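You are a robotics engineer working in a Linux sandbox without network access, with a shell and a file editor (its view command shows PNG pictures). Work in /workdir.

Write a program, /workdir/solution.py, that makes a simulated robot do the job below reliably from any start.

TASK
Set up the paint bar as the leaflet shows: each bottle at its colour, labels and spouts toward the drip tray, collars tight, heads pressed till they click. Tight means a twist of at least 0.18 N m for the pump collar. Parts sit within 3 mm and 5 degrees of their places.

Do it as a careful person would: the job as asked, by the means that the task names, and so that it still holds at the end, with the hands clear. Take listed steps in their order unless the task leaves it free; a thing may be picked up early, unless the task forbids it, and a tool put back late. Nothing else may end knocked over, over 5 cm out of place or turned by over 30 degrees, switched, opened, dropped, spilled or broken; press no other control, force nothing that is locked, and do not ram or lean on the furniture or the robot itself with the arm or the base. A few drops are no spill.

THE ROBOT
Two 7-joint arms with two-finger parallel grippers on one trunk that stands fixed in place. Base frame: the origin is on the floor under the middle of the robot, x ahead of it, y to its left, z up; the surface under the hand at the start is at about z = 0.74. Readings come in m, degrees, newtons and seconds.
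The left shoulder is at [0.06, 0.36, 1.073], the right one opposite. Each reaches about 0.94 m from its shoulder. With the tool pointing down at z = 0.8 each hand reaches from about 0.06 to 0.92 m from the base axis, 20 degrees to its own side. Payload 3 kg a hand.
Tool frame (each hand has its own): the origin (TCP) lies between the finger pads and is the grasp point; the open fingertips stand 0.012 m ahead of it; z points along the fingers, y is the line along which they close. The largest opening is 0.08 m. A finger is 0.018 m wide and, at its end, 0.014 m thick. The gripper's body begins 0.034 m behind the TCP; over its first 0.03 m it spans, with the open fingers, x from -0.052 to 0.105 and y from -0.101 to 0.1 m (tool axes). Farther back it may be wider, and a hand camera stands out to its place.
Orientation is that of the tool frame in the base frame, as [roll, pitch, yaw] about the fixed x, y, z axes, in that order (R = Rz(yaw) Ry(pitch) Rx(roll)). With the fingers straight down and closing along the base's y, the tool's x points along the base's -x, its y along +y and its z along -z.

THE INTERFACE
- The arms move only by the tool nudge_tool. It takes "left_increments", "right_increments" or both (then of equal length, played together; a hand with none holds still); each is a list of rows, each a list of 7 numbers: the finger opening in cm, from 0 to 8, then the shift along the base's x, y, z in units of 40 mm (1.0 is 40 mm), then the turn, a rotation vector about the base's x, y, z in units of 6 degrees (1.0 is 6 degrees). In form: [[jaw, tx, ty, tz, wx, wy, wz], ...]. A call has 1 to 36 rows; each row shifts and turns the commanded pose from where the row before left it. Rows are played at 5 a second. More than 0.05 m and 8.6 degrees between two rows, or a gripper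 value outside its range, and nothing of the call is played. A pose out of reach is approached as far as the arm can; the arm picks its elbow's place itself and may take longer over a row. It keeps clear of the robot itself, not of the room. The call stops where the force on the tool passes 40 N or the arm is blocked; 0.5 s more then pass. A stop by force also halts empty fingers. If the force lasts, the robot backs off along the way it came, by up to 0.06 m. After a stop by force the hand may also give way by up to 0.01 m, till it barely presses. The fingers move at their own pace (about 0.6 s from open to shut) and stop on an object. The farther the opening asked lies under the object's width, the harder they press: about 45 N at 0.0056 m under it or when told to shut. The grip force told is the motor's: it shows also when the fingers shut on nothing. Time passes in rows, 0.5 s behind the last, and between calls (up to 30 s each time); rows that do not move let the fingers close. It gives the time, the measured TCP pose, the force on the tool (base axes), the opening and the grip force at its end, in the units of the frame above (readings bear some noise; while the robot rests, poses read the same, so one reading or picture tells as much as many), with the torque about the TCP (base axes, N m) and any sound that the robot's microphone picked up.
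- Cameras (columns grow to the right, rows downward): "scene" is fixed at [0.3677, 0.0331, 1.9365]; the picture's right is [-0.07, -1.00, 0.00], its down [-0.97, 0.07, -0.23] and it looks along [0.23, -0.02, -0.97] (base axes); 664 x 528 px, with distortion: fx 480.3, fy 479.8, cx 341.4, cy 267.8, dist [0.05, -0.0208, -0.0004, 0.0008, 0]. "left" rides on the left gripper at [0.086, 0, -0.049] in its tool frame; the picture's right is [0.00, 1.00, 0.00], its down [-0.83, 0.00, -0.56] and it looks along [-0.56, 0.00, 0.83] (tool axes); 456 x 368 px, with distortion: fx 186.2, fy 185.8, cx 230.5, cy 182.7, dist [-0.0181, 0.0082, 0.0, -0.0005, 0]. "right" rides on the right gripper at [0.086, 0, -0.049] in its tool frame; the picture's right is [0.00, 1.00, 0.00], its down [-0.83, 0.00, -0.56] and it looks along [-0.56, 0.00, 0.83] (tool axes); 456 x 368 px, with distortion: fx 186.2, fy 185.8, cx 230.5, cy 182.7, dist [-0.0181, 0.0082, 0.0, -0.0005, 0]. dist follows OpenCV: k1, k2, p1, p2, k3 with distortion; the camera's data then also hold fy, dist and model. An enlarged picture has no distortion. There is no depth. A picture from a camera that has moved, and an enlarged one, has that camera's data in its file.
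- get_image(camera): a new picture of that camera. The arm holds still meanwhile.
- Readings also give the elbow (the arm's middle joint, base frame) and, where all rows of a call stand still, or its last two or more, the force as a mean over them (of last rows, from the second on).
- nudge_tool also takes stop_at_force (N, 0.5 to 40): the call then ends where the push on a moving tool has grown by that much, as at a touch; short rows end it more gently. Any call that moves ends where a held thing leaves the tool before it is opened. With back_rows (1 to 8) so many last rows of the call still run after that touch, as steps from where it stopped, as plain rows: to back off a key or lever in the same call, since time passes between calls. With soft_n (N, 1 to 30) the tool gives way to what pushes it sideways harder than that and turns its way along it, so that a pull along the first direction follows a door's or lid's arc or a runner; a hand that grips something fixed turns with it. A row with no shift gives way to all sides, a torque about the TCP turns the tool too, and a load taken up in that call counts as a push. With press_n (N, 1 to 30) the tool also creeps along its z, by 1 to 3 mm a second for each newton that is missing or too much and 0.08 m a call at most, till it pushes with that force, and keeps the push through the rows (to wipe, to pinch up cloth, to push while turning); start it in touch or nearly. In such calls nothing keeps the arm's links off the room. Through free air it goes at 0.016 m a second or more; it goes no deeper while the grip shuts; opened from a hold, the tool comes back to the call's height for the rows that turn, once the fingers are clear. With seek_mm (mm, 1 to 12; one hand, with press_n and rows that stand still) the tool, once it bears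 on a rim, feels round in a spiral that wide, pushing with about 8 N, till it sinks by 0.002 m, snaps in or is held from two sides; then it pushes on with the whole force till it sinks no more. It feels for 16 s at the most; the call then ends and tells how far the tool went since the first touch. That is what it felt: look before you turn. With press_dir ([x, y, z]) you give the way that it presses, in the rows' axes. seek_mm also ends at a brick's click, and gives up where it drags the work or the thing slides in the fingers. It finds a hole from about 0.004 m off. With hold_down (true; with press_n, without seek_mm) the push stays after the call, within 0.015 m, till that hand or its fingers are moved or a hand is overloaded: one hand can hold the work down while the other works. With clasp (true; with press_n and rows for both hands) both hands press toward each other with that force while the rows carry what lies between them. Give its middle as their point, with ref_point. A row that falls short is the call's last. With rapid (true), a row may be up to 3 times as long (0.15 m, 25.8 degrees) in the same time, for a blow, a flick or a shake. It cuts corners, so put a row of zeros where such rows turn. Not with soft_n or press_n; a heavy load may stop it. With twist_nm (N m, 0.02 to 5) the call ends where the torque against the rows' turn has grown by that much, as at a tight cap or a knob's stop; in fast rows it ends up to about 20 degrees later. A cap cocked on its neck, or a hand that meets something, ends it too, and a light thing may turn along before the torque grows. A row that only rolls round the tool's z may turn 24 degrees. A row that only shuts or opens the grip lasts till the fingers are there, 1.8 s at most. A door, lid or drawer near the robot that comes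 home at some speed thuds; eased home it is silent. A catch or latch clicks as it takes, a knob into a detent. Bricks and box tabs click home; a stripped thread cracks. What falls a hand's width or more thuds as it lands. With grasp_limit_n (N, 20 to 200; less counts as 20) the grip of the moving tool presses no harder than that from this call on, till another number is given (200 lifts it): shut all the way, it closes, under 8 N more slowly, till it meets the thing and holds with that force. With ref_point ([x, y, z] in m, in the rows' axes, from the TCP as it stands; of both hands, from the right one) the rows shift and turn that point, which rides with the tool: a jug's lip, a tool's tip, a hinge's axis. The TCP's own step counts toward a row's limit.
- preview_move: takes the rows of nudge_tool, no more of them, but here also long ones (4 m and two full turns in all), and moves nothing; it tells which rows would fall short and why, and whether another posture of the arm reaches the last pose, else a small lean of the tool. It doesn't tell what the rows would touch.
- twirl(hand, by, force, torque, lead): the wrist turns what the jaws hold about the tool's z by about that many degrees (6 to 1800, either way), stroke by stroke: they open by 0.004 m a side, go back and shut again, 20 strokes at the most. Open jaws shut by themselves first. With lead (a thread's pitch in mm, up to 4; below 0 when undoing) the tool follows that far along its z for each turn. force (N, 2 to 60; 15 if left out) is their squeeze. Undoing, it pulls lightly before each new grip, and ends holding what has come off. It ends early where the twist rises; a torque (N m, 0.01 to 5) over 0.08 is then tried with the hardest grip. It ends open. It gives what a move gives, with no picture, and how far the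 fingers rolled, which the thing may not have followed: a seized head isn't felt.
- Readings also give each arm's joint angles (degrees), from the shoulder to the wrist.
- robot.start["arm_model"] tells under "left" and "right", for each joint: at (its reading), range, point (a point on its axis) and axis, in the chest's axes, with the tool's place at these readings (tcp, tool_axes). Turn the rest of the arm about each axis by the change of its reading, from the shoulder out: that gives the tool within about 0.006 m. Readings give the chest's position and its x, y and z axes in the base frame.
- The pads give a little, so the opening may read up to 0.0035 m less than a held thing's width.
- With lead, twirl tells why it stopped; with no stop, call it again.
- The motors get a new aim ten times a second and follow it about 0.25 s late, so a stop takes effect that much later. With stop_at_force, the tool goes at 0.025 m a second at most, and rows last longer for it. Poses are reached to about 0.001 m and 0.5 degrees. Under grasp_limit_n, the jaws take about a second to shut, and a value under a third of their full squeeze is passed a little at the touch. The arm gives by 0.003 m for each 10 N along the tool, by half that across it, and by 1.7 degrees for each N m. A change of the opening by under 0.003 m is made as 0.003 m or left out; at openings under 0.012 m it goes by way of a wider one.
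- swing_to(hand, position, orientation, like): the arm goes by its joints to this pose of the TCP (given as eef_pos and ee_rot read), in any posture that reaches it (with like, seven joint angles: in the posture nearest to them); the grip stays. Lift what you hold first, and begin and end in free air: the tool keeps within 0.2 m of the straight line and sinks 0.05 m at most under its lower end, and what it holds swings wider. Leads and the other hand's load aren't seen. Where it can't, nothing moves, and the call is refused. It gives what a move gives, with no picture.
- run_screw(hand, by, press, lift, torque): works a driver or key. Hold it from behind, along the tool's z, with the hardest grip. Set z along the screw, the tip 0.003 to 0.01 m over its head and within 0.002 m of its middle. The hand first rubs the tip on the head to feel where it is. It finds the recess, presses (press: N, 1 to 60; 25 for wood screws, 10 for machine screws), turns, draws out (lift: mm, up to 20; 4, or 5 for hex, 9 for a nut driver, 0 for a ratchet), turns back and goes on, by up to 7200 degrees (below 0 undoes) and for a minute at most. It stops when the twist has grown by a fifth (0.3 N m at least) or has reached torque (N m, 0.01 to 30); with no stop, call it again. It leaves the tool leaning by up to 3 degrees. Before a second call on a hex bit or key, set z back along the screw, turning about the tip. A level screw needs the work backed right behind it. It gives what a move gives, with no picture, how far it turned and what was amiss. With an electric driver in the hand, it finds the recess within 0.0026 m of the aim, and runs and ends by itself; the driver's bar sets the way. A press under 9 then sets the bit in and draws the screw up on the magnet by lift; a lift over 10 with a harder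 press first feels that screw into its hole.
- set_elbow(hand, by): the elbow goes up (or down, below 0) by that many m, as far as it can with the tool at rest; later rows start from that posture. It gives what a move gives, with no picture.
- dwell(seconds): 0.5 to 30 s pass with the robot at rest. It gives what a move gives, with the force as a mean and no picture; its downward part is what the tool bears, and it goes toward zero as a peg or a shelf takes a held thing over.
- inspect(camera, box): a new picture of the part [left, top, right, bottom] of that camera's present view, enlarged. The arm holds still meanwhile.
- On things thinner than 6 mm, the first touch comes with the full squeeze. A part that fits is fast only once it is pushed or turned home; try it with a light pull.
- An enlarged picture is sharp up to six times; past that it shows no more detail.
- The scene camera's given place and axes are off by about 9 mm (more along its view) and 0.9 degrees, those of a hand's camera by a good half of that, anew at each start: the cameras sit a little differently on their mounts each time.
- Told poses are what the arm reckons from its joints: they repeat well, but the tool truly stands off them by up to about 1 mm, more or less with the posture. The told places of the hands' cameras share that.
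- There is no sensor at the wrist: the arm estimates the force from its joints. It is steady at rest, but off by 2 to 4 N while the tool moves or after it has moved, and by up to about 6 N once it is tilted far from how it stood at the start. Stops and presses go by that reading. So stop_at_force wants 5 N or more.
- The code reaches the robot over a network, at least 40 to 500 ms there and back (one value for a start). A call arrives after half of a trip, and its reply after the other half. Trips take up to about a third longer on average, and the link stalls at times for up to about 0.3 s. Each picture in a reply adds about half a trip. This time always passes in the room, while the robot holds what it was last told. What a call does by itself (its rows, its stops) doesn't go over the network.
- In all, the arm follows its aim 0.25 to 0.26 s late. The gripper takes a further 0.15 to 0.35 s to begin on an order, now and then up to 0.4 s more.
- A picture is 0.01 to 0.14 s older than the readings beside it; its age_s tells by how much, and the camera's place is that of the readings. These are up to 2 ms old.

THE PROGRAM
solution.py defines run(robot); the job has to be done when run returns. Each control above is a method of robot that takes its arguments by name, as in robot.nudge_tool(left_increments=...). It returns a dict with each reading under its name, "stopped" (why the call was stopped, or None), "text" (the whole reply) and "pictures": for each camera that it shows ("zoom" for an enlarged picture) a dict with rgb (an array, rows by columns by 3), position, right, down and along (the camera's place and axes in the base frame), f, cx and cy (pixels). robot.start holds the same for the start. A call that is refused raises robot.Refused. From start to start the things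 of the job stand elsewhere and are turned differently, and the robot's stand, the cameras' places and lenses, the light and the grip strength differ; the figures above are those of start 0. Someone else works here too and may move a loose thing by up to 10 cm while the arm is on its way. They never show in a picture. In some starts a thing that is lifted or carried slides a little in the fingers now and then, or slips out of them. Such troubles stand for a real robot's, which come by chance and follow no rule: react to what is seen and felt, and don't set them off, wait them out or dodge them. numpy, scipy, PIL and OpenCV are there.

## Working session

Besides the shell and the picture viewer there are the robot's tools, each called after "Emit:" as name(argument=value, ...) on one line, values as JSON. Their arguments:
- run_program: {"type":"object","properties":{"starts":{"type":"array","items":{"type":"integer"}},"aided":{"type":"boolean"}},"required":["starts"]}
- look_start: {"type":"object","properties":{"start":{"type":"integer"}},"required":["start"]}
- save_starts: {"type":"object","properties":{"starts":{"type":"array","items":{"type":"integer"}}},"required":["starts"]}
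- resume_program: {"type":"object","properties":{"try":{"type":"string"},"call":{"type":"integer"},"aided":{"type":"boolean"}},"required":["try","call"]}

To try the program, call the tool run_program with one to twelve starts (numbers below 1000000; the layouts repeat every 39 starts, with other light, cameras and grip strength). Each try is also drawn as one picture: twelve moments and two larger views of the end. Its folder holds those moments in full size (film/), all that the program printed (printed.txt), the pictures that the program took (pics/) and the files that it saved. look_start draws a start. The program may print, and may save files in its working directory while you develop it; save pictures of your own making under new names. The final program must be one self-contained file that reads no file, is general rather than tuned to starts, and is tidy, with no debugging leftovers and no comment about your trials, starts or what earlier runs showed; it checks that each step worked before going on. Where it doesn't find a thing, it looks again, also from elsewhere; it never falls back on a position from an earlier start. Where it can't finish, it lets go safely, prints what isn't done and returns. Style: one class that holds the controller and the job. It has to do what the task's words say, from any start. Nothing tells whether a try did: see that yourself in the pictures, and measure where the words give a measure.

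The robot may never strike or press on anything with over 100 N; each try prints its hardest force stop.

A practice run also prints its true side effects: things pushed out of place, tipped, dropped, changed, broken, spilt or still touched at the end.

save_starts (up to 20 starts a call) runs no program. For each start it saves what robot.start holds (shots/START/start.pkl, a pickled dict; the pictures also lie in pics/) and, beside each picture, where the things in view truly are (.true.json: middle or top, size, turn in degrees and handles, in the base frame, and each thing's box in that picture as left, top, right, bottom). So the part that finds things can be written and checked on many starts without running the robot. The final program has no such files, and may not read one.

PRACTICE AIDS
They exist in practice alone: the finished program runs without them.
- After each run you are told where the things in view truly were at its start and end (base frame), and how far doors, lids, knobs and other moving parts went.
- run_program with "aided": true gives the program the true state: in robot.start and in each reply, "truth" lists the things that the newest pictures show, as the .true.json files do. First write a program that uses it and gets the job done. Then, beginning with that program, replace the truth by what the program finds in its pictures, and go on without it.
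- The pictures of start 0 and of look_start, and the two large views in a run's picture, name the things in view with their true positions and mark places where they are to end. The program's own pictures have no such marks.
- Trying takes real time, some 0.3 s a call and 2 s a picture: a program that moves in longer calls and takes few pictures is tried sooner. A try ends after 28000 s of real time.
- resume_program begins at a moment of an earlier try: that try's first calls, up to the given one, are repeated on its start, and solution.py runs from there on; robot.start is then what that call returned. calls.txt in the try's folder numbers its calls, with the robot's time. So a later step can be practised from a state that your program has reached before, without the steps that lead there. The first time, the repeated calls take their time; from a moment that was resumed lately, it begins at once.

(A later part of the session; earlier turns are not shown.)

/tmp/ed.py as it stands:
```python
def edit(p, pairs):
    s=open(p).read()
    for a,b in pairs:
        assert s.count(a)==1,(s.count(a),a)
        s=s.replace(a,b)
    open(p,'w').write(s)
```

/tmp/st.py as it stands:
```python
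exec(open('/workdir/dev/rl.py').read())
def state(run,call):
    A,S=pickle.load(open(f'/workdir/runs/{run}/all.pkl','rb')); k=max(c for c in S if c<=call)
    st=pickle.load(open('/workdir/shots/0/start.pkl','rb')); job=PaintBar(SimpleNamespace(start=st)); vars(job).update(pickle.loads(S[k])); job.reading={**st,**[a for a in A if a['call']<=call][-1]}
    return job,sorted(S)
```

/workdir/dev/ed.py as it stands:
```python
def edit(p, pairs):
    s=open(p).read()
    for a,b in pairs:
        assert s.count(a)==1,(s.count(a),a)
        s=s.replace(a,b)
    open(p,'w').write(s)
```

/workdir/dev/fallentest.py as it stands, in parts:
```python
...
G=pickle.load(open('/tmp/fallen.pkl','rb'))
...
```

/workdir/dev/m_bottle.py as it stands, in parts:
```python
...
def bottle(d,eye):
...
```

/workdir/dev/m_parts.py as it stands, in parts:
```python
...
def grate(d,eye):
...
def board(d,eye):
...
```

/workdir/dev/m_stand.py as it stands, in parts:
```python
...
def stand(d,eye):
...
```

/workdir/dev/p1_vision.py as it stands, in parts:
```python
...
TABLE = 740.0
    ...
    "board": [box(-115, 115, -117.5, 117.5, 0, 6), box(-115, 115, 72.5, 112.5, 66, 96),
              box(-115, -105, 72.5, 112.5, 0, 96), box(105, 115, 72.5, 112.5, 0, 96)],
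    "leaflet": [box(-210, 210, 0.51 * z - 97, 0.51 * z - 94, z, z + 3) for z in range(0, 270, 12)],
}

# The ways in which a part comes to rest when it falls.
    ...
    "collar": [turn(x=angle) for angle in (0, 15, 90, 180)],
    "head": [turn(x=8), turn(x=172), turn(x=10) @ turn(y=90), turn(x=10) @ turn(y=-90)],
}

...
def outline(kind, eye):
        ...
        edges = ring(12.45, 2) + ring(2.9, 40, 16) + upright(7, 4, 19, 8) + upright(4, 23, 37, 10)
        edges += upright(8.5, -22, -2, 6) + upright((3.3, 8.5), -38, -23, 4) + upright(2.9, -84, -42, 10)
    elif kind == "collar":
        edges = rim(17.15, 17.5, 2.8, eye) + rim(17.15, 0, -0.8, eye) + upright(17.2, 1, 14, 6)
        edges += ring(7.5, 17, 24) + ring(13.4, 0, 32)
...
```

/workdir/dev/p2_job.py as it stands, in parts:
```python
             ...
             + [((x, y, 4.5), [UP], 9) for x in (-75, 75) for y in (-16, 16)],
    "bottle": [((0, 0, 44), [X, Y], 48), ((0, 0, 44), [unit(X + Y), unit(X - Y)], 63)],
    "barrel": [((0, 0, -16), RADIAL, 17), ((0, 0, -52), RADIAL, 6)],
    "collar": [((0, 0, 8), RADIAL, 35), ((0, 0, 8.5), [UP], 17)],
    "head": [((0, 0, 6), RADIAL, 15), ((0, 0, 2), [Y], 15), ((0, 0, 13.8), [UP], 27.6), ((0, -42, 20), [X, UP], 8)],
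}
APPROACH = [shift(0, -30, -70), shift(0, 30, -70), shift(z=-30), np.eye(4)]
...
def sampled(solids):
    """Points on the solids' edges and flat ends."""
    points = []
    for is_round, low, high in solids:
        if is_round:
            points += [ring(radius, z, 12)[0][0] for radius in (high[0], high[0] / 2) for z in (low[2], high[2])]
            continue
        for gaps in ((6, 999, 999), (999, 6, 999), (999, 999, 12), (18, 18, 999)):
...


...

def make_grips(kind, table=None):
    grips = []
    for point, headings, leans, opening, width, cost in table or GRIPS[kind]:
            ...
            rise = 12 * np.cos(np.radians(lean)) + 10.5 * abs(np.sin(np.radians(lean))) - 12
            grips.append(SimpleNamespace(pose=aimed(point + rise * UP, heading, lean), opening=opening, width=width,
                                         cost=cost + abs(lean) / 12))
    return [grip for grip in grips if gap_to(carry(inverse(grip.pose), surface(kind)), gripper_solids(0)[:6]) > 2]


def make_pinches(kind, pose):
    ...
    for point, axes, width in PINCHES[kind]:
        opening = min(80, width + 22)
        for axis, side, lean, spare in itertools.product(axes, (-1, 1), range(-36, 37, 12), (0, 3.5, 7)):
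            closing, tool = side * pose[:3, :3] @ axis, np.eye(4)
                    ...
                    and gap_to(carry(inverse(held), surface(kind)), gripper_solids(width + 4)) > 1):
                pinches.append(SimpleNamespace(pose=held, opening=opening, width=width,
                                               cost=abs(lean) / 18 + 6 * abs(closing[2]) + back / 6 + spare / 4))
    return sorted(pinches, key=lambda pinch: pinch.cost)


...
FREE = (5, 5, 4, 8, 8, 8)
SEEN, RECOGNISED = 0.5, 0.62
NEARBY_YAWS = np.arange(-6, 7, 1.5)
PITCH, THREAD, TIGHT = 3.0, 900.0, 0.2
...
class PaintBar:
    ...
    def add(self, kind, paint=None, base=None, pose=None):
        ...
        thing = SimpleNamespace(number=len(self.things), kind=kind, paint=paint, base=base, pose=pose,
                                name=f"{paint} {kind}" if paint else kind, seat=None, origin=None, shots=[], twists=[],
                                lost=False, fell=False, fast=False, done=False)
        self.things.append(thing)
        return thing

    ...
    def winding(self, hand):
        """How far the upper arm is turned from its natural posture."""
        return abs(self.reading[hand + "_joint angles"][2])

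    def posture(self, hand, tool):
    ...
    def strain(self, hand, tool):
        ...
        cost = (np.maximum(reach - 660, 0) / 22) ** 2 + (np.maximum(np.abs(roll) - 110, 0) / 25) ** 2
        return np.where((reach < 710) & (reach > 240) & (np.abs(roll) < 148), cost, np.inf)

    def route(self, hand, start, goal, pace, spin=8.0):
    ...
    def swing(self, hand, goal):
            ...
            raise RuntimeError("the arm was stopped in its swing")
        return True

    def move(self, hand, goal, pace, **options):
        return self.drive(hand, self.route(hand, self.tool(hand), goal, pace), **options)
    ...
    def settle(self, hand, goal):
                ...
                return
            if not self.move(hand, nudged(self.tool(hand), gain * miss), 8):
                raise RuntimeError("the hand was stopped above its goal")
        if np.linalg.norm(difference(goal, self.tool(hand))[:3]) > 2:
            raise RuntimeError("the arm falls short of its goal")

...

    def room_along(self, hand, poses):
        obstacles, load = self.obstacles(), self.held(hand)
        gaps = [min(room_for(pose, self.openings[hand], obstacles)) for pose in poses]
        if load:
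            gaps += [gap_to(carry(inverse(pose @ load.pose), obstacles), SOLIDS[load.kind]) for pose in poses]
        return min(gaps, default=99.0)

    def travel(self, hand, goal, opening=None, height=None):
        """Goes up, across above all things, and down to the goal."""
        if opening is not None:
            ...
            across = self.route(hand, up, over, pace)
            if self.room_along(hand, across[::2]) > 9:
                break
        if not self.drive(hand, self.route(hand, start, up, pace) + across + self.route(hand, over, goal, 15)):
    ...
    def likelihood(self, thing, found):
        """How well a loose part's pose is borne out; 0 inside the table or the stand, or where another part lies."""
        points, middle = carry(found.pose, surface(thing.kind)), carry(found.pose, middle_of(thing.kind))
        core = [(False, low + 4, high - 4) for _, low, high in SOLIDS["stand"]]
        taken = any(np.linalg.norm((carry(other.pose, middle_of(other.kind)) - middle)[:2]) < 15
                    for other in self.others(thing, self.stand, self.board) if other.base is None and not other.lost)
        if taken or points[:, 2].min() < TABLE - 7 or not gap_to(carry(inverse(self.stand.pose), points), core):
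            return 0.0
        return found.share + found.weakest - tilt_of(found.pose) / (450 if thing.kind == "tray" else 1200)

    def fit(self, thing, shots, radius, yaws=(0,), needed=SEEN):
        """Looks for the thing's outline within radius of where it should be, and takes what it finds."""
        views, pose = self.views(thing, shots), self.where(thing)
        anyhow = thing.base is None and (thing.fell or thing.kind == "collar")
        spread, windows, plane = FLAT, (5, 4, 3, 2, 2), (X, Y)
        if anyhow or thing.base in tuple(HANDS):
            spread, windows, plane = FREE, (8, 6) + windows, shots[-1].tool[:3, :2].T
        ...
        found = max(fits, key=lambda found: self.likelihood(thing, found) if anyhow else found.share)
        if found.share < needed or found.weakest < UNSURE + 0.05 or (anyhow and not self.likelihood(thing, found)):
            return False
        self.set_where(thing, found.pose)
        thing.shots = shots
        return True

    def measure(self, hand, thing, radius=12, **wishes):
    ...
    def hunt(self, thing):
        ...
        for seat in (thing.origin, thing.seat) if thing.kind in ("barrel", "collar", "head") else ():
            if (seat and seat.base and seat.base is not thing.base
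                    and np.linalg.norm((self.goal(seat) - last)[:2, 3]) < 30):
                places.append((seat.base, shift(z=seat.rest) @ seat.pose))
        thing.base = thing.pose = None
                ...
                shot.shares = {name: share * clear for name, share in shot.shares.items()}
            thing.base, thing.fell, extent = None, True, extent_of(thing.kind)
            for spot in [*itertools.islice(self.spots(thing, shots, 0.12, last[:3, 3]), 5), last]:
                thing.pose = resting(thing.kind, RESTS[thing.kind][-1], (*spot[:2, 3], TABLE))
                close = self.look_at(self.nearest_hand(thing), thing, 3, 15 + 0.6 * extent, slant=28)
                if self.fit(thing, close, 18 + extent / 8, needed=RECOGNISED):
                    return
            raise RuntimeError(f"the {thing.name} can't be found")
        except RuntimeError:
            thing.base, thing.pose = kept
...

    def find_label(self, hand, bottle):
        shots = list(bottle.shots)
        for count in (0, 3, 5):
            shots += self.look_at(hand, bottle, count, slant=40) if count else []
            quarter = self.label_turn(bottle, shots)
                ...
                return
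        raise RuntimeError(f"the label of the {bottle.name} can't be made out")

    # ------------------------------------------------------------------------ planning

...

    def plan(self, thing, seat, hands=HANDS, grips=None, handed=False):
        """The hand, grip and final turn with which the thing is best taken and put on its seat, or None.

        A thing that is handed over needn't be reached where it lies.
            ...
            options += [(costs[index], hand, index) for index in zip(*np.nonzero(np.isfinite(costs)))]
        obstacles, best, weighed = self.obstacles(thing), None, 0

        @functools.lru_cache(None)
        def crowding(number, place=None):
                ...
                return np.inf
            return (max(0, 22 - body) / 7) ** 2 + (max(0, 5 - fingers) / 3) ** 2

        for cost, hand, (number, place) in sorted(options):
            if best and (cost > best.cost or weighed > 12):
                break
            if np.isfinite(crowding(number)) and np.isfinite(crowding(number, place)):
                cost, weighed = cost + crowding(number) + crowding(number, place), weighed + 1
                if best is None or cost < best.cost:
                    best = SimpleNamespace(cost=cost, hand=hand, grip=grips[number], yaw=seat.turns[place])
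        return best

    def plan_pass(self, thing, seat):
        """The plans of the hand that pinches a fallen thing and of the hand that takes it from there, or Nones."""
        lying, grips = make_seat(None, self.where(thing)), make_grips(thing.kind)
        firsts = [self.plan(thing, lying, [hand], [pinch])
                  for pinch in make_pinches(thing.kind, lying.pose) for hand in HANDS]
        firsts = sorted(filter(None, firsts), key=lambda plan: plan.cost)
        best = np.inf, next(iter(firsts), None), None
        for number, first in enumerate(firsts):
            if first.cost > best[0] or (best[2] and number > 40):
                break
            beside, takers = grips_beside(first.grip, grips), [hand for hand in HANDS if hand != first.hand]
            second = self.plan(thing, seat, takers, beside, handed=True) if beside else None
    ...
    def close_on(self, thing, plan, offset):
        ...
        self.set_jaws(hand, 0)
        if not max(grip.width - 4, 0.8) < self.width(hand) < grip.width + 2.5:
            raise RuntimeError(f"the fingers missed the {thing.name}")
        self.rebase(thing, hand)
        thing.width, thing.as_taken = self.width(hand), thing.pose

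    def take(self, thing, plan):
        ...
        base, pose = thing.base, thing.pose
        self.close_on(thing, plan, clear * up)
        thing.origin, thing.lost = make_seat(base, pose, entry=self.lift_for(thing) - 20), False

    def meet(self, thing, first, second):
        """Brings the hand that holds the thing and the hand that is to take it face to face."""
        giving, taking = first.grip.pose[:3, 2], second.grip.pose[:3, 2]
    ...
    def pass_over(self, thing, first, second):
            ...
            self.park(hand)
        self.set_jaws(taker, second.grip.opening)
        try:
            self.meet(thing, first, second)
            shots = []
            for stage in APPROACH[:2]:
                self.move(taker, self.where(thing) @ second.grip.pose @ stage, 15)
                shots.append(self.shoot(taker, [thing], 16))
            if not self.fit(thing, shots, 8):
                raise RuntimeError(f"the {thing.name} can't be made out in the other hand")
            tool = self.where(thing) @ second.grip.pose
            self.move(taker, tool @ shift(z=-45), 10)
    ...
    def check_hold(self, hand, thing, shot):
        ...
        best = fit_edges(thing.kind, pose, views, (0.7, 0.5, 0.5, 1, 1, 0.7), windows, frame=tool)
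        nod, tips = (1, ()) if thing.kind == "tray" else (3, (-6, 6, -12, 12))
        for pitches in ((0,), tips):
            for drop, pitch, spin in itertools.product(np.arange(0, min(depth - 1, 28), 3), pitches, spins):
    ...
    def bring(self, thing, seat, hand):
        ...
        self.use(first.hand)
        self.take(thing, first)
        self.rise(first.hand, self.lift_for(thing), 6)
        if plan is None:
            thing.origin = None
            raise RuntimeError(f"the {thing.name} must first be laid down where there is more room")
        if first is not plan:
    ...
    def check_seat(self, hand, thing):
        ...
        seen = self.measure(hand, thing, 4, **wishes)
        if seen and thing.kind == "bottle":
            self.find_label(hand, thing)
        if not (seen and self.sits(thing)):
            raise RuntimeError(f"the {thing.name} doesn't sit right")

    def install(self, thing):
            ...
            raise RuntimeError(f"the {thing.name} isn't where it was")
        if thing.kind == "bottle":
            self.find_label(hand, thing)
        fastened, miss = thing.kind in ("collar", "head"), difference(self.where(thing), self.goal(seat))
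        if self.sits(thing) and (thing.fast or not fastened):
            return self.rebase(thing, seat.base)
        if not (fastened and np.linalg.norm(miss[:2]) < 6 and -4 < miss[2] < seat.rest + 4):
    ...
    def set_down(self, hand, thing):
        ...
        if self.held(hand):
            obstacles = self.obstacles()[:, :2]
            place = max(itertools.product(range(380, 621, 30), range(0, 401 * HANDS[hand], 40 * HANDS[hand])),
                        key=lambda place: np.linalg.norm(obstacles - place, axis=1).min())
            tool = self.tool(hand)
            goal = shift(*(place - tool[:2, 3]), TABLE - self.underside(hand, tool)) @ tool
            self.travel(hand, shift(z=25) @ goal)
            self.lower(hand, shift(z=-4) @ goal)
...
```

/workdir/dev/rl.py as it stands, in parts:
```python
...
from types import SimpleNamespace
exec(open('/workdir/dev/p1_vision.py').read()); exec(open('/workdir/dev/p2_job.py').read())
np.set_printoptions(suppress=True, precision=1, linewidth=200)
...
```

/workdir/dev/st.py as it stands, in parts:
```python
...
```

```bash
cd /workdir && python3 - <<'E'
exec(open('/workdir/dev/ed.py').read())
edit('/workdir/dev/p1_vision.py',[
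("""              box(-115, -105, 72.5, 112.5, 0, 96), box(105, 115, 72.5, 112.5, 0, 96)],
""","""              box(-115, -105, 72.5, 112.5, 0, 96), box(105, 115, 72.5, 112.5, 0, 96)]
             + [box(x - half, x + half, 12.5 - half, 12.5 + half, 0, z)
                for x in RACK_PLACES for half, z in ((6.5, 20), (3.5, 33))],
"""),
("""    "head": [turn(x=8), turn(x=172), turn(x=10) @ turn(y=90), turn(x=10) @ turn(y=-90)],
""","""    "head": [turn(x=angle) for angle in (8, 34, 172)] + [turn(x=10) @ turn(y=angle) for angle in (68, -68, 90, -90)],
"""),
("""        edges += upright(8.5, -22, -2, 6) + upright((3.3, 8.5), -38, -23, 4) + upright(2.9, -84, -42, 10)
""","""        edges += upright(8.5, -22, -2, 6) + upright((3.3, 8.5), -38, -23, 4) + upright(2.9, -84, -42, 10)
        edges += rim(2.9, -85.3, -1.2, eye, 12)
"""),
])
edit('/workdir/dev/p2_job.py',[
("""    "bottle": [((0, 0, 44), [X, Y], 48), ((0, 0, 44), [unit(X + Y), unit(X - Y)], 63)],
    "barrel": [((0, 0, -16), RADIAL, 17), ((0, 0, -52), RADIAL, 6)],
""","""    "bottle": [((0, 0, z), [X, Y], 48) for z in (44, 20, 68)]
              + [((0, 0, 44), [unit(X + Y), unit(X - Y)], 63), ((0, 0, 103), RADIAL, 26.5)],
    "barrel": [((0, 0, z), RADIAL, width) for z, width in ((-16, 17), (-52, 6), (-72, 6), (31, 8))],
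"""),
("""    \"\"\"Points on the solids' edges and flat ends.\"\"\"
""","""    \"\"\"Points on the solids' edges, round sides and flat ends.\"\"\"
"""),
("""            points += [ring(radius, z, 12)[0][0] for radius in (high[0], high[0] / 2) for z in (low[2], high[2])]
""","""            points += [ring(high[0], z, 12)[0][0] for z in np.linspace(low[2], high[2], int((high - low)[2] / 9) + 2)]
            points += [ring(high[0] / 2, z, 12)[0][0] for z in (low[2], high[2])]
"""),
("""def make_grips(kind, table=None):
""","""def make_grip(pose, opening, width, cost, least=None):
    \"\"\"The tool's pose on a part, the opening before, and the width and the least width that it holds.\"\"\"
    return SimpleNamespace(pose=pose, opening=opening, width=width, cost=cost, least=least or max(width - 4, 0.8))


def make_grips(kind, table=None):
"""),
("""            grips.append(SimpleNamespace(pose=aimed(point + rise * UP, heading, lean), opening=opening, width=width,
                                         cost=cost + abs(lean) / 12))
""","""            grips.append(make_grip(aimed(point + rise * UP, heading, lean), opening, width, cost + abs(lean) / 12))
"""),
("""        opening = min(80, width + 22)
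""","""        opening = width + 14
"""),
("""                pinches.append(SimpleNamespace(pose=held, opening=opening, width=width,
                                               cost=abs(lean) / 18 + 6 * abs(closing[2]) + back / 6 + spare / 4))
    return sorted(pinches, key=lambda pinch: pinch.cost)
""","""                cost = abs(lean) / 18 + 6 * abs(closing[2]) + back / 6 + spare / 4
                pinches.append(make_grip(held, opening, width, cost + np.linalg.norm(point - middle_of(kind)) / 40))
    return pinches


def make_grabs(kind, pose):
    \"\"\"Grips from any side, for a part that can't be pinched squarely: it turns as the fingers shut.\"\"\"
    grabs, points = [], carry(pose, surface(kind))
    floor = max(TABLE, points[:, 2].min()) + 1
    for (point, _, width), heading, lean, spare in itertools.product(PINCHES[kind], range(0, 360, 10),
                                                                     (-18, 0, 18, 36), (0, 5)):
        tool = aimed(carry(pose, point), heading, lean)
        tool = shift(z=spare + max(0, floor - lowest(tool, gripper_solids(0)[6:]))) @ tool
        x, y, z = carry(inverse(tool), points).T
        between = y[(np.abs(x) < 14) & (z < 14)]
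        if np.any((np.abs(x) < 8) & (z < 7)) and np.ptp(between) < 68:
            span, held = np.ptp(between), inverse(pose) @ tool @ shift(y=(between.min() + between.max()) / 2)
            if gap_to(carry(inverse(held), surface(kind)), gripper_solids(span + 10)) > 1:
                cost = 5 + abs(lean) / 18 + spare / 3 + abs(span - width) / 6
                grabs.append(make_grip(held, span + 10, span, cost, least=3))
    return grabs
"""),
("""                                name=f"{paint} {kind}" if paint else kind, seat=None, origin=None, shots=[], twists=[],
                                lost=False, fell=False, fast=False, done=False)
""","""                                name=f"{paint} {kind}" if paint else kind, seat=None, origin=None, shots=[], twists=[],
                                misses=[], lost=False, fell=False, fast=False, done=False)
"""),
("""        \"\"\"How far the upper arm is turned from its natural posture.\"\"\"
        return abs(self.reading[hand + "_joint angles"][2])
""","""        \"\"\"How far the arm is twisted from its natural posture.\"\"\"
        joints = self.reading[hand + "_joint angles"]
        return max(abs(joints[2]), abs(joints[4]) / 2)
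"""),
("""        return np.where((reach < 710) & (reach > 240) & (np.abs(roll) < 148), cost, np.inf)
""","""        return np.where((reach < 710) & (reach > 240) & (np.abs(roll) < 148) & (tool[..., 2, 2] < -0.6), cost, np.inf)
"""),
("""            if not self.move(hand, nudged(self.tool(hand), gain * miss), 8):
                raise RuntimeError("the hand was stopped above its goal")
""","""            if np.linalg.norm(miss[:3]) > 70 or np.linalg.norm(miss[3:]) > 25:
                break
            if not self.move(hand, nudged(self.tool(hand), gain * miss), 8, stop_at_force=15):
                raise RuntimeError("the hand was stopped above its goal")
"""),
("""    def room_along(self, hand, poses):
        obstacles, load = self.obstacles(), self.held(hand)
        gaps = [min(room_for(pose, self.openings[hand], obstacles)) for pose in poses]
        if load:
            gaps += [gap_to(carry(inverse(pose @ load.pose), obstacles), SOLIDS[load.kind]) for pose in poses]
        return min(gaps, default=99.0)
""","""    def room_along(self, hand, poses):
        \"\"\"How far the gripper and what it holds stay from all other things in each of the poses.\"\"\"
        obstacles, load = self.obstacles(), self.held(hand)
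        gaps = [min(room_for(pose, self.width(hand) if load else self.openings[hand], obstacles)) for pose in poses]
        if load:
            return np.minimum(gaps, [gap_to(carry(inverse(pose @ load.pose), obstacles), SOLIDS[load.kind])
                                     for pose in poses])
        return np.array(gaps)
"""),
("""            if self.room_along(hand, across[::2]) > 9:
""","""            if np.all(self.room_along(hand, across[::2]) > 9):
"""),
("""        \"\"\"How well a loose part's pose is borne out; 0 inside the table or the stand, or where another part lies.\"\"\"
        points, middle = carry(found.pose, surface(thing.kind)), carry(found.pose, middle_of(thing.kind))
        core = [(False, low + 4, high - 4) for _, low, high in SOLIDS["stand"]]
        taken = any(np.linalg.norm((carry(other.pose, middle_of(other.kind)) - middle)[:2]) < 15
                    for other in self.others(thing, self.stand, self.board) if other.base is None and not other.lost)
        if taken or points[:, 2].min() < TABLE - 7 or not gap_to(carry(inverse(self.stand.pose), points), core):
            return 0.0
""","""        \"\"\"How well a loose part's pose is borne out; 0 inside what it rests on, or where another part lies.\"\"\"
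        def sunk_into(other):
            core = [(False, low + (4, 4, 4 if low[2] > 3 else -50), high - 4) for _, low, high in SOLIDS[other.kind]]
            return not gap_to(carry(inverse(self.where(other)), points), core)

        points, middle = carry(found.pose, surface(thing.kind)), carry(found.pose, middle_of(thing.kind))
        grounds = [self.stand, self.board] + [self.grate] * (self.grate.done and thing is not self.grate)
        taken = any(np.linalg.norm((carry(other.pose, middle_of(other.kind)) - middle)[:2]) < 15
                    for other in self.others(thing, self.stand, self.board) if other.base is None and not other.lost)
        if taken or points[:, 2].min() < TABLE - 7 or any(map(sunk_into, grounds)):
            return 0.0
"""),
("""        \"\"\"Looks for the thing's outline within radius of where it should be, and takes what it finds.\"\"\"
""","""        \"\"\"Looks for the thing's outline within radius of where it should be, and takes what it finds.

        Returns how well it matches, or 0 if it isn't there.
        \"\"\"
"""),
("""        if found.share < needed or found.weakest < UNSURE + 0.05 or (anyhow and not self.likelihood(thing, found)):
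            return False
        self.set_where(thing, found.pose)
        thing.shots = shots
        return True
""","""        if found.share < needed or found.weakest < needed - 0.1 or (anyhow and not self.likelihood(thing, found)):
            return 0.0
        self.set_where(thing, found.pose)
        thing.shots = shots
        return found.share + found.weakest
"""),
("""            if (seat and seat.base and seat.base is not thing.base
                    and np.linalg.norm((self.goal(seat) - last)[:2, 3]) < 30):
""","""            if (seat and seat.base and seat.base is not thing.base
                    and (seat.base is self.board or np.linalg.norm((self.goal(seat) - last)[:2, 3]) < 30)):
"""),
("""            thing.base, thing.fell, extent = None, True, extent_of(thing.kind)
""","""            thing.base, thing.fell, extent, sightings = None, True, extent_of(thing.kind), []
"""),
("""                if self.fit(thing, close, 18 + extent / 8, needed=RECOGNISED):
                    return
            raise RuntimeError(f"the {thing.name} can't be found")
""","""                sightings.append((self.fit(thing, close, 18 + extent / 8, needed=RECOGNISED), thing.pose))
                if sightings[-1][0] > BEYOND_DOUBT:
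                    break
            match, thing.pose = max(sightings, key=lambda sighting: sighting[0])
            if not match:
                raise RuntimeError(f"the {thing.name} can't be found")
"""),
("""SEEN, RECOGNISED = 0.5, 0.62
""","""SEEN, RECOGNISED, BEYOND_DOUBT = 0.5, 0.62, 1.45
"""),
("""    def find_label(self, hand, bottle):
        shots = list(bottle.shots)
""","""    def find_label(self, hand, bottle):
        \"\"\"Turns the bottle's frame so that its front is the label.  False if that can't be made out.\"\"\"
        shots = list(bottle.shots)
"""),
("""                return
        raise RuntimeError(f"the label of the {bottle.name} can't be made out")
""","""                return True
        return False
"""),
("""    def plan(self, thing, seat, hands=HANDS, grips=None, handed=False):
        \"\"\"The hand, grip and final turn with which the thing is best taken and put on its seat, or None.
""","""    def plans(self, thing, seat, hands=HANDS, grips=None, handed=False):
        \"\"\"Hands, grips and final turns with which the thing can be taken and put on its seat, handy ones first.
"""),
("""        obstacles, best, weighed = self.obstacles(thing), None, 0
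""","""        obstacles = self.obstacles(thing)
"""),
("""            return (max(0, 22 - body) / 7) ** 2 + (max(0, 5 - fingers) / 3) ** 2

        for cost, hand, (number, place) in sorted(options):
            if best and (cost > best.cost or weighed > 12):
                break
            if np.isfinite(crowding(number)) and np.isfinite(crowding(number, place)):
                cost, weighed = cost + crowding(number) + crowding(number, place), weighed + 1
                if best is None or cost < best.cost:
                    best = SimpleNamespace(cost=cost, hand=hand, grip=grips[number], yaw=seat.turns[place])
        return best
""","""            failed = sum(np.all(np.abs(difference(tool, miss)) < (8, 8, 8, 25, 25, 25)) for miss in thing.misses)
            return (max(0, 22 - body) / 7) ** 2 + (max(0, 5 - fingers) / 3) ** 2 + 8 * failed

        for cost, hand, (number, place) in sorted(options):
            if np.isfinite(crowding(number)) and np.isfinite(crowding(number, place)):
                yield SimpleNamespace(cost=cost + crowding(number) + crowding(number, place), hand=hand,
                                      grip=grips[number], yaw=seat.turns[place])

    def plan(self, thing, seat, *options, among=13, **more):
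        \"\"\"The best of the first plans, or None.\"\"\"
        plans = itertools.islice(self.plans(thing, seat, *options, **more), among)
        return min(plans, key=lambda plan: plan.cost, default=None)
"""),
("""        \"\"\"The plans of the hand that pinches a fallen thing and of the hand that takes it from there, or Nones.\"\"\"
        lying, grips = make_seat(None, self.where(thing)), make_grips(thing.kind)
        firsts = [self.plan(thing, lying, [hand], [pinch])
                  for pinch in make_pinches(thing.kind, lying.pose) for hand in HANDS]
        firsts = sorted(filter(None, firsts), key=lambda plan: plan.cost)
        best = np.inf, next(iter(firsts), None), None
        for number, first in enumerate(firsts):
            if first.cost > best[0] or (best[2] and number > 40):
                break
""","""        \"\"\"The plans of the hand that picks a fallen thing up and of the hand that takes it from there.

        The second is None if the thing had better be laid down elsewhere first; both if it can't be taken.
        \"\"\"
        lying, grips = make_seat(None, self.where(thing)), make_grips(thing.kind)
        pinches = make_pinches(thing.kind, lying.pose)
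        grab = self.plan(thing, lying, grips=pinches + make_grabs(thing.kind, lying.pose), among=300)
        best = grab.cost + 25 if grab else np.inf, grab, None
        firsts = itertools.islice(self.plans(thing, lying, grips=pinches) if pinches else [], 300)
        for number, first in enumerate(sorted(firsts, key=lambda plan: plan.cost)):
            if first.cost > best[0] or number > (40 if best[2] else 120):
                break
"""),
("""        if not max(grip.width - 4, 0.8) < self.width(hand) < grip.width + 2.5:
            raise RuntimeError(f"the fingers missed the {thing.name}")
        self.rebase(thing, hand)
        thing.width, thing.as_taken = self.width(hand), thing.pose
""","""        if not grip.least < self.width(hand) < grip.width + 2.5:
            raise RuntimeError(f"the fingers missed the {thing.name}")
        self.rebase(thing, hand)
        thing.width, thing.as_taken = min(self.width(hand), grip.least + 4), thing.pose
"""),
("""        self.close_on(thing, plan, clear * up)
""","""        thing.misses.append(target)
        self.close_on(thing, plan, clear * up)
        thing.misses.pop()
"""),
("""    def meet(self, thing, first, second):
""","""    def draw_out(self, hand):
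        \"\"\"Draws a held thing out from under whatever overhangs it.\"\"\"
        def bumps(step):
            aside = shift(*step) @ start
            way = self.route(hand, start, aside, 8) + self.route(hand, aside, shift(z=64) @ aside, 8)
            cost = np.linalg.norm(step) / 50 + self.strain(hand, aside)
            return cost + (self.room_along(hand, way) < 2).sum() if cost < 20 else np.inf

        start = shift(z=7) @ self.tool(hand)
        if bumps(0 * UP) > self.strain(hand, start):
            step = min([0 * UP, *np.vstack([ring(far, 0, 12)[0][0] for far in (20, 45, 80)])], key=bumps)
            if self.lower(hand, start) or self.lower(hand, shift(*step) @ start, 5, 10):
                print("the way out isn't free")

    def meet(self, thing, first, second):
"""),
("""        self.set_jaws(taker, second.grip.opening)
        try:
            self.meet(thing, first, second)
""","""        self.set_jaws(taker, second.grip.opening)
        try:
            self.check_hold(first.hand, thing, self.shoot(first.hand, [thing], 12))
            self.meet(thing, first, second)
"""),
("""            if not self.fit(thing, shots, 8):
                raise RuntimeError(f"the {thing.name} can't be made out in the other hand")
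""","""            expected, sightings = self.where(thing), []
            for drop in (0, 8, 16, 24):
                self.set_where(thing, shift(z=-drop) @ expected)
                sightings.append((self.fit(thing, shots, 8) * (1 - drop / 200), thing.pose))
            match, thing.pose = max(sightings, key=lambda sighting: sighting[0])
            if not match:
                raise RuntimeError(f"the {thing.name} can't be made out in the other hand")
"""),
("""        nod, tips = (1, ()) if thing.kind == "tray" else (3, (-6, 6, -12, 12))
""","""        nod, tips = (3, (-6, 6, -12, 12)) if thing.kind in ("grate", "collar", "head") else (1, ())
"""),
("""        self.take(thing, first)
        self.rise(first.hand, self.lift_for(thing), 6)
""","""        self.take(thing, first)
        if thing.origin.base is None and thing.fell:
            self.draw_out(first.hand)
        self.rise(first.hand, self.lift_for(thing), 6)
"""),
("""        if seen and thing.kind == "bottle":
            self.find_label(hand, thing)
        if not (seen and self.sits(thing)):
""","""        if not (seen and (thing.kind != "bottle" or self.find_label(hand, thing)) and self.sits(thing)):
"""),
("""        if thing.kind == "bottle":
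            self.find_label(hand, thing)
        fastened, miss = thing.kind in ("collar", "head"), difference(self.where(thing), self.goal(seat))
        if self.sits(thing) and (thing.fast or not fastened):
""","""        oriented = thing.kind != "bottle" or self.find_label(hand, thing)
        fastened, miss = thing.kind in ("collar", "head"), difference(self.where(thing), self.goal(seat))
        if oriented and self.sits(thing) and (thing.fast or not fastened):
"""),
("""            obstacles = self.obstacles()[:, :2]
            place = max(itertools.product(range(380, 621, 30), range(0, 401 * HANDS[hand], 40 * HANDS[hand])),
                        key=lambda place: np.linalg.norm(obstacles - place, axis=1).min())
            tool = self.tool(hand)
            goal = shift(*(place - tool[:2, 3]), TABLE - self.underside(hand, tool)) @ tool
""","""            obstacles, tool = self.obstacles(), self.tool(hand)
            height = tool[2, 3] + TABLE - self.underside(hand, tool)
            goals = [shift(x, y, height) @ turn(z=yaw) @ shift(*-tool[:3, 3]) @ tool for x, y, yaw
                     in itertools.product(range(420, 741, 40), range(-480, 481, 40), (0, 90, -90, 180))]
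            goal = min(goals, key=lambda goal: 8 * self.strain(hand, goal) + np.linalg.norm(goal[:2, 3] - tool[:2, 3]) / 40
                       - min(170, np.linalg.norm(obstacles[:, :2] - goal[:2, 3], axis=1).min()))
"""),
])
E
dev/build.sh; cat dev/fallen.py dev/fallentest.py
```

```text
1913 solution.py
# collects recorded searches for loose parts (FREE fits in groups) into /tmp/fallen.pkl
exec(open('/workdir/dev/rl.py').read()); import glob
G=[]
for d in sorted(sum((glob.glob(f'/workdir/runs/{r}_start*') for r in sys.argv[1:]),[])):
    run=d.split('/')[-1]; F,shot,shots=load(run)
    for key,g in itertools.groupby(F.values(),key=lambda f:(f['kind'],tuple(v[0] for v in f['views']),tuple(f['args'][0][0]) if f['args'][0] else 0)):
        g=list(g)
        if key[2]!=FREE or len(g)<2 or len(key[1]) not in(2,3) or key[0] not in RESTS or any(not isinstance(n,str) for v in g[0]['views'] for _,n in v[2]): continue
        f=g[0]; mid=np.median([carry(x['prior'],middle_of(f['kind'])) for x in g],axis=0); tr=[t for c in key[1][-1:] for t in shots[c]['truth'] if f['kind'] in t['name']]
        if not tr: continue
        t=min(tr,key=lambda t:np.linalg.norm(np.array(t['centre'])[:2]*1000-mid[:2]))
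        G.append(dict(run=run,n=f['n'],kind=f['kind'],mid=mid,t=t,truth=tr,views=[(shots[c],cam,bl) for c,cam,bl in f['views']]))
pickle.dump(G,open('/tmp/fallen.pkl','wb'))
import collections; print(collections.Counter((g['kind'],np.linalg.norm(np.array(g['t']['centre'])[:2]*1000-g['mid'][:2])<45) for g in G))
exec(open('/workdir/dev/rl.py').read()); import time, multiprocessing as mp
G=pickle.load(open('/tmp/fallen.pkl','rb'))
def V(g):
    return [(SimpleNamespace(**{**d,'image':cv2.imdecode(d['jpg'],1).astype(np.float32),'free':cv2.imdecode(d['free'],0).astype(np.float32)/255}),cam,[(p,SOLIDS[n]) for p,n in bl]) for d,cam,bl in g['views']]
def one(i):
    g=G[i]; cv2.setNumThreads(1); kind=g['kind']; views=V(g); job=PaintBar.__new__(PaintBar)
    job.things=[]; job.stand=job.board=job.leaflet=None
    for p,n in g['views'][0][2]:
        t=job.add(n,pose=p)
        if n in('stand','board'): setattr(job,n,t)
        if n=='tray' and p[2,3]>748: t.lost=True
    job.stand=job.stand or SimpleNamespace(pose=shift(5000))
    th=job.add(kind,pose=shift(*(g['mid']-middle_of(kind)))); th.fell=True; job.views=lambda t,s:views; t0=time.time()
    ok=job.fit(th,[v[0] for v in views],18+extent_of(kind)/8,needed=RECOGNISED)
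    e=carry(th.pose,OFF[kind])-np.array(g['t']['centre'])*1000
    return i,ok,e,tilt_of(th.pose),time.time()-t0,th.pose
if __name__=='__main__':
    kinds=sys.argv[1].split(','); idx=[i for i,g in enumerate(G) if g['kind'] in kinds and (g['kind']!='collar' or g['t']['tilt']>20 or i%4==0)]
    with mp.Pool(2) as P: R=P.map(one,idx,1)
    n=0
    for i,ok,e,tilt,dt,_ in R:
        g=G[i]; near=np.linalg.norm(np.array(g['t']['centre'])[:2]*1000-g['mid'][:2])<32
        good=(ok and np.abs(e).max()<3.5 and abs(tilt-g['t']['tilt'])<6) or (not ok and not near); n+=good
        if not good: print(i,g['run'],g['n'],g['kind'],'views',len(g['views']),'near' if near else 'far','found' if ok else 'NOT',e,'tilt %.0f/%d'%(tilt,g['t']['tilt']),'z',g['t']['foot_top_z'][0])
    print(n,'of',len(R),'max time %.0f'%max(r[4] for r in R))
```

```bash
cd /workdir && python3 - <<'E'
exec(open('/workdir/dev/ed.py').read())
edit('/workdir/dev/p2_job.py',[
("""            self.check_hold(first.hand, thing, self.shoot(first.hand, [thing], 12))
""",""),
("""            for drop in (0, 8, 16, 24):
                self.set_where(thing, shift(z=-drop) @ expected)
""","""            for drop, way in [(0, UP), *itertools.product((8, 16, 24), (-UP, self.tool(first.hand)[:3, 2]))]:
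                self.set_where(thing, shift(*(drop * way)) @ expected)
"""),
])
edit('/workdir/dev/st.py',[("; job.reading={","\n    for t in job.things: t.misses=[]\n    job.reading={")])
E
cat > dev/cases.py <<'E'
exec(open('/workdir/dev/st.py').read()); import time
def case(run,call,n,k):
    job,S=state(run,call); F,_,_=load(run); th=job.things[k]; th.base=None; th.pose=F[n]['result']; th.fell=True; th.lost=False; return job,th
def show(p): return p and f'{p.hand} cost {p.cost:.1f} at {p.grip.pose[:3,3]} w {p.grip.width:.0f} least {p.grip.least}'
CASES=[('029_start6',492,264,11),('029_start17',611,329,13),('029_start2',1384,599,15),('029_start44',1342,517,14),('029_start44',1480,614,15),('029_start2',1039,468,10),('028_start10',715,None,10)]
if __name__=='__main__':
  for c in CASES[:-1]:
    job,th=case(*c); t=time.time(); p=job.plan(th,th.seat); a,b=job.plan_pass(th,th.seat); print(c,'direct',show(p),'|',show(a),'|',show(b),'%.1fs'%(time.time()-t))
E
python3 dev/cases.py
```

```text
('029_start6', 492, 264, 11) direct None | right cost 10.2 at [ -3.9  10.5 -11.6] w 32 least 3 | None 2.8s
('029_start17', 611, 329, 13) direct None | right cost 8.3 at [ 1.9  5.  30.8] w 15 least 3 | None 3.1s
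('029_start2', 1384, 599, 15) direct None | None | None 1.1s
('029_start44', 1342, 517, 14) direct None | left cost 7.1 at [ 5.9  2.3 17.5] w 30 least 3 | None 2.5s
('029_start44', 1480, 614, 15) direct None | right cost 5.3 at [ 0.3  0.9 -0.9] w 15 least 11 | None 2.8s
('029_start2', 1039, 468, 10) direct None | None | None 1.6s
```

```bash
cd /workdir && cat >> dev/cases.py <<'E'
def why(job,th):
    P=job.where(th); ob=job.obstacles(th); B=inverse(job.board.pose)@P
    print(th.name,'at',P[:3,3],'in board',B[:3,3],'z axis',B[:3,2].round(2).tolist(),'y axis',B[:3,1].round(2).tolist(),'board yaw %.0f'%yaw_of(job.board.pose))
    rows=[]
    for g in make_pinches(th.kind,P)+make_grabs(th.kind,P):
        t=P@g.pose; r=np.min([room_for(shift(z=z)@t,g.opening,ob) for z in (0,30)],axis=0)
        h=job.nearest_hand(th); rows.append((r[0],r[1],job.posture(h,t)[0],job.posture(h,t)[2],heading_of(t),180-tilt_of(t),g.width,*g.pose[:3,3]))
    R=np.array(rows); print(len(R),'body ok',(R[:,0]>4).sum(),'fingers ok',(R[:,1]>.5).sum(),'both',((R[:,0]>4)&(R[:,1]>.5)).sum())
    S=R[(R[:,0]>4)&(R[:,1]>.5)]; print(S[np.argsort(S[:,2])][:6])
E
python3 - <<'E'
__name__='x'
exec(open('/workdir/dev/cases.py').read())
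for c in (CASES[2],CASES[5]): why(*case(*c))
E
```

```text
head at [ 841.3 -233.1  760.4] in board [31.6 27.2 20.7] z axis [-0.21, 0.98, -0.06] y axis [0.96, 0.22, 0.16] board yaw -63
905 body ok 0 fingers ok 21 both 0
[]
collar at [ 832.1 -302.9  745.8] in board [91.8 -8.1  6. ] z axis [0.0, 0.01, 1.0] y axis [-0.77, -0.64, 0.01] board yaw -65
816 body ok 105 fingers ok 34 both 1
[[   5.5    0.9  712.5 -134.5  -85.3   36.    35.    -0.    -0.    17.2]]
```

```bash
cd /workdir && cat > dev/mc.py <<'E'
__name__,main='x',__name__
exec(open('/workdir/dev/cases.py').read()); import multiprocessing as mp, glob
__name__=main
RUNS=[d.split('/')[-1] for d in sorted(glob.glob('/workdir/runs/027_start*'))]
JOBS={}
def job_for(run,kind):
    if (run,kind) not in JOBS:
        calls=[int(l.split()[0]) for l in open(f'/workdir/runs/{run}/out.txt') if ' install ' in l and kind in l]
        JOBS[run,kind]=[pickle.dumps({k:v for k,v in vars(state(run,c)[0]).items() if k!='robot'}) for c in calls[:3]]
    return JOBS[run,kind]
def sample_case(kind,seed):
    rng=np.random.default_rng(seed)
    while True:
        job=PaintBar.__new__(PaintBar); js=job_for(RUNS[seed%len(RUNS)],kind); vars(job).update(pickle.loads(js[rng.integers(len(js))]))
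        th=next((t for t in job.parts if t.kind==kind and not t.done),None)
        if th is None: continue
        a,b=job.where(th)[:2,3],job.goal(th.seat)[:2,3]; xy=a+(b-a)*max(0,rng.uniform(-.5,1))+rng.normal(0,35,2)
        on=np.all(np.abs(carry(inverse(job.board.pose),(*xy,TABLE))[:2])<115)
        rests={'head':RESTS['head'][:1]+RESTS['head'][2:],'bottle':RESTS['bottle'][2:],'collar':[turn(),turn(x=90),turn(x=180)]}.get(kind,RESTS[kind])
        pose=resting(kind,turn(z=rng.uniform(0,360))@rests[rng.integers(len(rests))],(*xy,TABLE+6.3*on+.3))
        if all(gap_to(carry(inverse(job.where(o)),carry(pose,surface(kind))),SOLIDS[o.kind])>0.05 for o in job.others(th)):
            th.base,th.pose,th.fell=None,pose,True; return job,th
def one(a):
    job,th=sample_case(*a); t=time.time(); lying=make_seat(None,th.pose); pinches=make_pinches(th.kind,th.pose)
    p=job.plan(th,th.seat); r='direct' if p else 'pinch' if pinches and job.plan(th,lying,grips=pinches,among=1) else 'grab' if job.plan(th,lying,grips=pinches+make_grabs(th.kind,th.pose),among=1) else 'NONE'
    return r,carry(inverse(job.board.pose)@th.pose,middle_of(th.kind))[:2],carry(inverse(job.stand.pose)@th.pose,middle_of(th.kind))[:2],tilt_of(th.pose),a[1]
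if __name__=='__main__':
    import collections
    for kind in sys.argv[1].split(','):
        for run in RUNS: job_for(run,kind)
        with mp.Pool(2) as P: R=P.map(one,[(kind,s) for s in range(int(sys.argv[2]))])
        print(kind,collections.Counter(r[0] for r in R))
        print('   '+'; '.join(f'{r[4]}: '+(f'B{r[1].round().astype(int)}' if np.abs(r[1]).max()<190 and np.linalg.norm(r[1])<np.linalg.norm(r[2])+40 else f'S{r[2].round().astype(int)}')+f' t{r[3]:.0f}' for r in R if r[0]=='NONE'))
E
time OMP_NUM_THREADS=1 python3 dev/mc.py barrel,head,bottle,collar 96
```

```text
barrel Counter({'NONE': 48, 'pinch': 32, 'grab': 14, 'direct': 2})
   3: B[ 86 112] t83; 6: B[32 65] t83; 7: B[-73 105] t83; 8: B[-30  91] t83; 9: B[-11  65] t83; 10: B[-11  97] t83; 12: B[-28  64] t83; 13: B[-58  83] t83; 14: B[-40  41] t83; 16: B[-82  57] t83; 17: B[-38  90] t83; 20: B[17 68] t83; 21: B[-13 109] t83; 26: B[ 15 133] t83; 27: B[-42 135] t83; 28: B[143 123] t83; 31: B[ 36 111] t83; 32: B[ 24 105] t83; 34: B[-52  89] t83; 35: B[ 3 43] t83; 36: B[-24  66] t83; 38: B[-53 108] t83; 43: B[-7 94] t83; 44: B[ 30 104] t83; 46: B[-24  79] t83; 47: B[-95 140] t83; 51: B[-43  84] t83; 56: B[-31 155] t83; 60: B[-22 114] t83; 61: B[-135   77] t83; 62: B[-47  80] t83; 65: B[-76  95] t83; 68: B[-42  90] t83; 69: B[-89  53] t83; 71: B[-27  26] t83; 72: B[131 104] t83; 73: B[64 77] t83; 74: B[-18  47] t83; 75: B[-18 102] t83; 76: B[16 99] t83; 77: B[ 7 46] t83; 80: B[66 97] t83; 81: B[-106   30] t83; 83: B[56 91] t83; 86: B[14 85] t83; 92: B[47 45] t83; 93: B[48 47] t83; 94: B[-67 111] t83
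head Counter({'pinch': 53, 'grab': 23, 'direct': 10, 'NONE': 10})
   23: B[-29  33] t90; 26: B[15 53] t68; 27: B[-42  55] t90; 28: B[-3 41] t8; 31: B[36 31] t90; 44: B[30 24] t8; 56: B[-31  75] t90; 60: B[-22  34] t172; 65: B[42 26] t8; 75: B[94 24] t68
bottle Counter({'pinch': 96})
   
collar Counter({'pinch': 71, 'direct': 23, 'NONE': 2})
   1: S[-4 93] t90; 8: B[88 64] t90
real	1m57.150s
user	3m32.301s
sys	0m0.762s
```

```bash
cd /workdir && python3 - <<'E'
exec(open('/workdir/dev/ed.py').read())
edit('/workdir/dev/p2_job.py',[
("""    for (point, _, width), heading, lean, spare in itertools.product(PINCHES[kind], range(0, 360, 10),
                                                                     (-18, 0, 18, 36), (0, 5)):
""","""    for (point, _, width), heading, lean, spare in itertools.product(PINCHES[kind], range(0, 360, 10),
                                                                     range(-48, 37, 12), (0, 5)):
"""),
("""((0, -42, 20), [X, UP], 8)],
""","""((0, -42, 20), [X, UP], 8),
             ((0, -58, 16), [X], 8)],
"""),
])
edit('/workdir/dev/mc.py',[("        on=np.all(","        if 55<carry(inverse(job.board.pose),(*xy,TABLE))[1]: continue\n        on=np.all(")])
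E
time OMP_NUM_THREADS=1 python3 dev/mc.py barrel,head 96
```

```text
barrel Counter({'pinch': 56, 'NONE': 20, 'grab': 17, 'direct': 3})
   0: B[19 46] t83; 13: B[-31 -13] t83; 14: B[-40  41] t83; 20: B[-57  45] t83; 21: B[32 50] t83; 24: B[-41  55] t83; 29: B[-110   42] t83; 58: B[-21  38] t83; 69: B[-89  53] t83; 71: B[-27  26] t83; 72: B[-34  43] t83; 73: B[-78  50] t83; 74: B[-31  24] t83; 75: B[-15  54] t83; 77: B[ 7 46] t83; 80: B[-18  37] t83; 83: B[-40  52] t83; 92: B[47 45] t83; 93: B[48 47] t83; 95: B[ 7 39] t83
head Counter({'pinch': 53, 'grab': 27, 'direct': 10, 'NONE': 6})
   23: B[-29  33] t90; 27: B[-42  55] t90; 56: B[24 31] t68; 60: B[-22  34] t172; 65: B[42 26] t8; 75: B[94 24] t68
real	1m38.092s
user	3m5.446s
sys	0m0.424s
```

```bash
cd /workdir && python3 - <<'E'
exec(open('/workdir/dev/ed.py').read())
edit('/workdir/dev/fallentest.py',[("    job.stand=job.stand or SimpleNamespace(pose=shift(5000))\n","    job.stand=job.stand or job.add('stand',pose=shift(5000)); job.board=job.board or job.add('board',pose=shift(5000)); job.grate=next((t for t in job.things if t.kind=='grate' and t.pose[2,3]>750),None)\n    if job.grate: job.grate.done=True\n    else: job.grate=job.add('grate',pose=shift(5000))\n")])
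edit('/workdir/dev/fallen.py',[("    run=d.split","    if not __import__('os').path.exists(d+'/fits.pkl'): continue\n    run=d.split"),("        G.append(","        if sum(g['run']==run and g['kind']==f['kind'] and np.linalg.norm(g['mid'][:2]-mid[:2])<25 for g in G)<2: G.append(")])
E
python3 dev/fallen.py 029 && time OMP_NUM_THREADS=1 python3 dev/fallentest.py head,barrel,bottle | cut -c1-130
```

```text
Counter({('head', np.True_): 29, ('collar', np.True_): 28, ('barrel', np.True_): 18, ('head', np.False_): 17, ('bottle', np.True_): 14, ('barrel', np.False_): 13, ('tray', np.True_): 8, ('grate', np.True_): 4})
8 029_start13 336 barrel views 3 near NOT [ 13.4 -27.6 -75.1] tilt 0/0 z 0.751
14 029_start13 366 barrel views 3 near NOT [ 13.4 -26.2 -75.1] tilt 0/0 z 0.751
20 029_start13 436 barrel views 3 near NOT [-11.3   8.5 -75.1] tilt 0/0 z 0.751
24 029_start13 466 barrel views 3 near NOT [ -9.9   7.1 -78.1] tilt 0/0 z 0.751
37 029_start13 891 head views 3 near found [ 12.8  29.8 -26.8] tilt 172/121 z 0.748
38 029_start13 899 head views 3 near found [ 12.6  29.3 -27.2] tilt 172/121 z 0.748
39 029_start13 950 head views 3 near found [-17.3   7.4 -53.2] tilt 88/1 z 0.795
40 029_start13 958 head views 3 near found [-17.    7.  -54.8] tilt 93/1 z 0.795
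67 029_start2 591 head views 3 near found [-11.6   5.3 -15.5] tilt 91/116 z 0.741
68 029_start2 599 head views 3 near found [-11.5   4.8 -15.2] tilt 93/116 z 0.741
84 029_start4 533 head views 3 near found [ -4.7  -1.2 -40.5] tilt 35/1 z 0.796
86 029_start4 543 head views 3 near NOT [-15.8 -17.9 -20.3] tilt 0/35 z 0.735
89 029_start4 558 head views 3 near found [ -4.7  -1.5 -40.5] tilt 35/1 z 0.796
119 029_start6 452 head views 3 near found [ -3.6   0.9 -40.7] tilt 33/1 z 0.795
124 029_start6 477 head views 3 near found [ -3.7   1.1 -41. ] tilt 33/1 z 0.795
76 of 91 max time 51
real	7m22.117s
user	14m22.095s
sys	0m2.625s
```

```bash
cd /workdir && awk 'length>120{print FILENAME": "FNR": "length}' dev/p1_vision.py dev/p2_job.py; grep -n "draw_out\|make_grabs\|BEYOND_DOUBT\|misses" dev/p2_job.py | cut -c1-130
sed -n '/def set_down/,/def let_go/p' dev/p2_job.py
```

```text
dev/p2_job.py: 1180: 123
151:def make_grabs(kind, pose):
182:SEEN, RECOGNISED, BEYOND_DOUBT = 0.5, 0.62, 1.45
218:                                misses=[], lost=False, fell=False, fast=False, done=False)
651:                if sightings[-1][0] > BEYOND_DOUBT:
776:            failed = sum(np.all(np.abs(difference(tool, miss)) < (8, 8, 8, 25, 25, 25)) for miss in thing.misses)
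796:        grab = self.plan(thing, lying, grips=pinches + make_grabs(thing.kind, lying.pose), among=300)
877:        thing.misses.append(target)
879:        thing.misses.pop()
882:    def draw_out(self, hand):
1051:            self.draw_out(first.hand)
    def set_down(self, hand, thing):
        """Puts a held thing back where it came from, or else lowers it onto a free spot of the table."""
        try:
            if thing.origin:
                return self.put(thing, thing.origin, hand)
        except RuntimeError as trouble:
            print(trouble)
        if self.held(hand):
            obstacles, tool = self.obstacles(), self.tool(hand)
            height = tool[2, 3] + TABLE - self.underside(hand, tool)
            goals = [shift(x, y, height) @ turn(z=yaw) @ shift(*-tool[:3, 3]) @ tool for x, y, yaw
                     in itertools.product(range(420, 741, 40), range(-480, 481, 40), (0, 90, -90, 180))]
            goal = min(goals, key=lambda goal: 8 * self.strain(hand, goal) + np.linalg.norm(goal[:2, 3] - tool[:2, 3]) / 40
                       - min(170, np.linalg.norm(obstacles[:, :2] - goal[:2, 3], axis=1).min()))
            self.travel(hand, shift(z=25) @ goal)
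            self.lower(hand, shift(z=-4) @ goal)
            self.rebase(thing, None)
            thing.lost = thing.fell = True

    def let_go(self):
```

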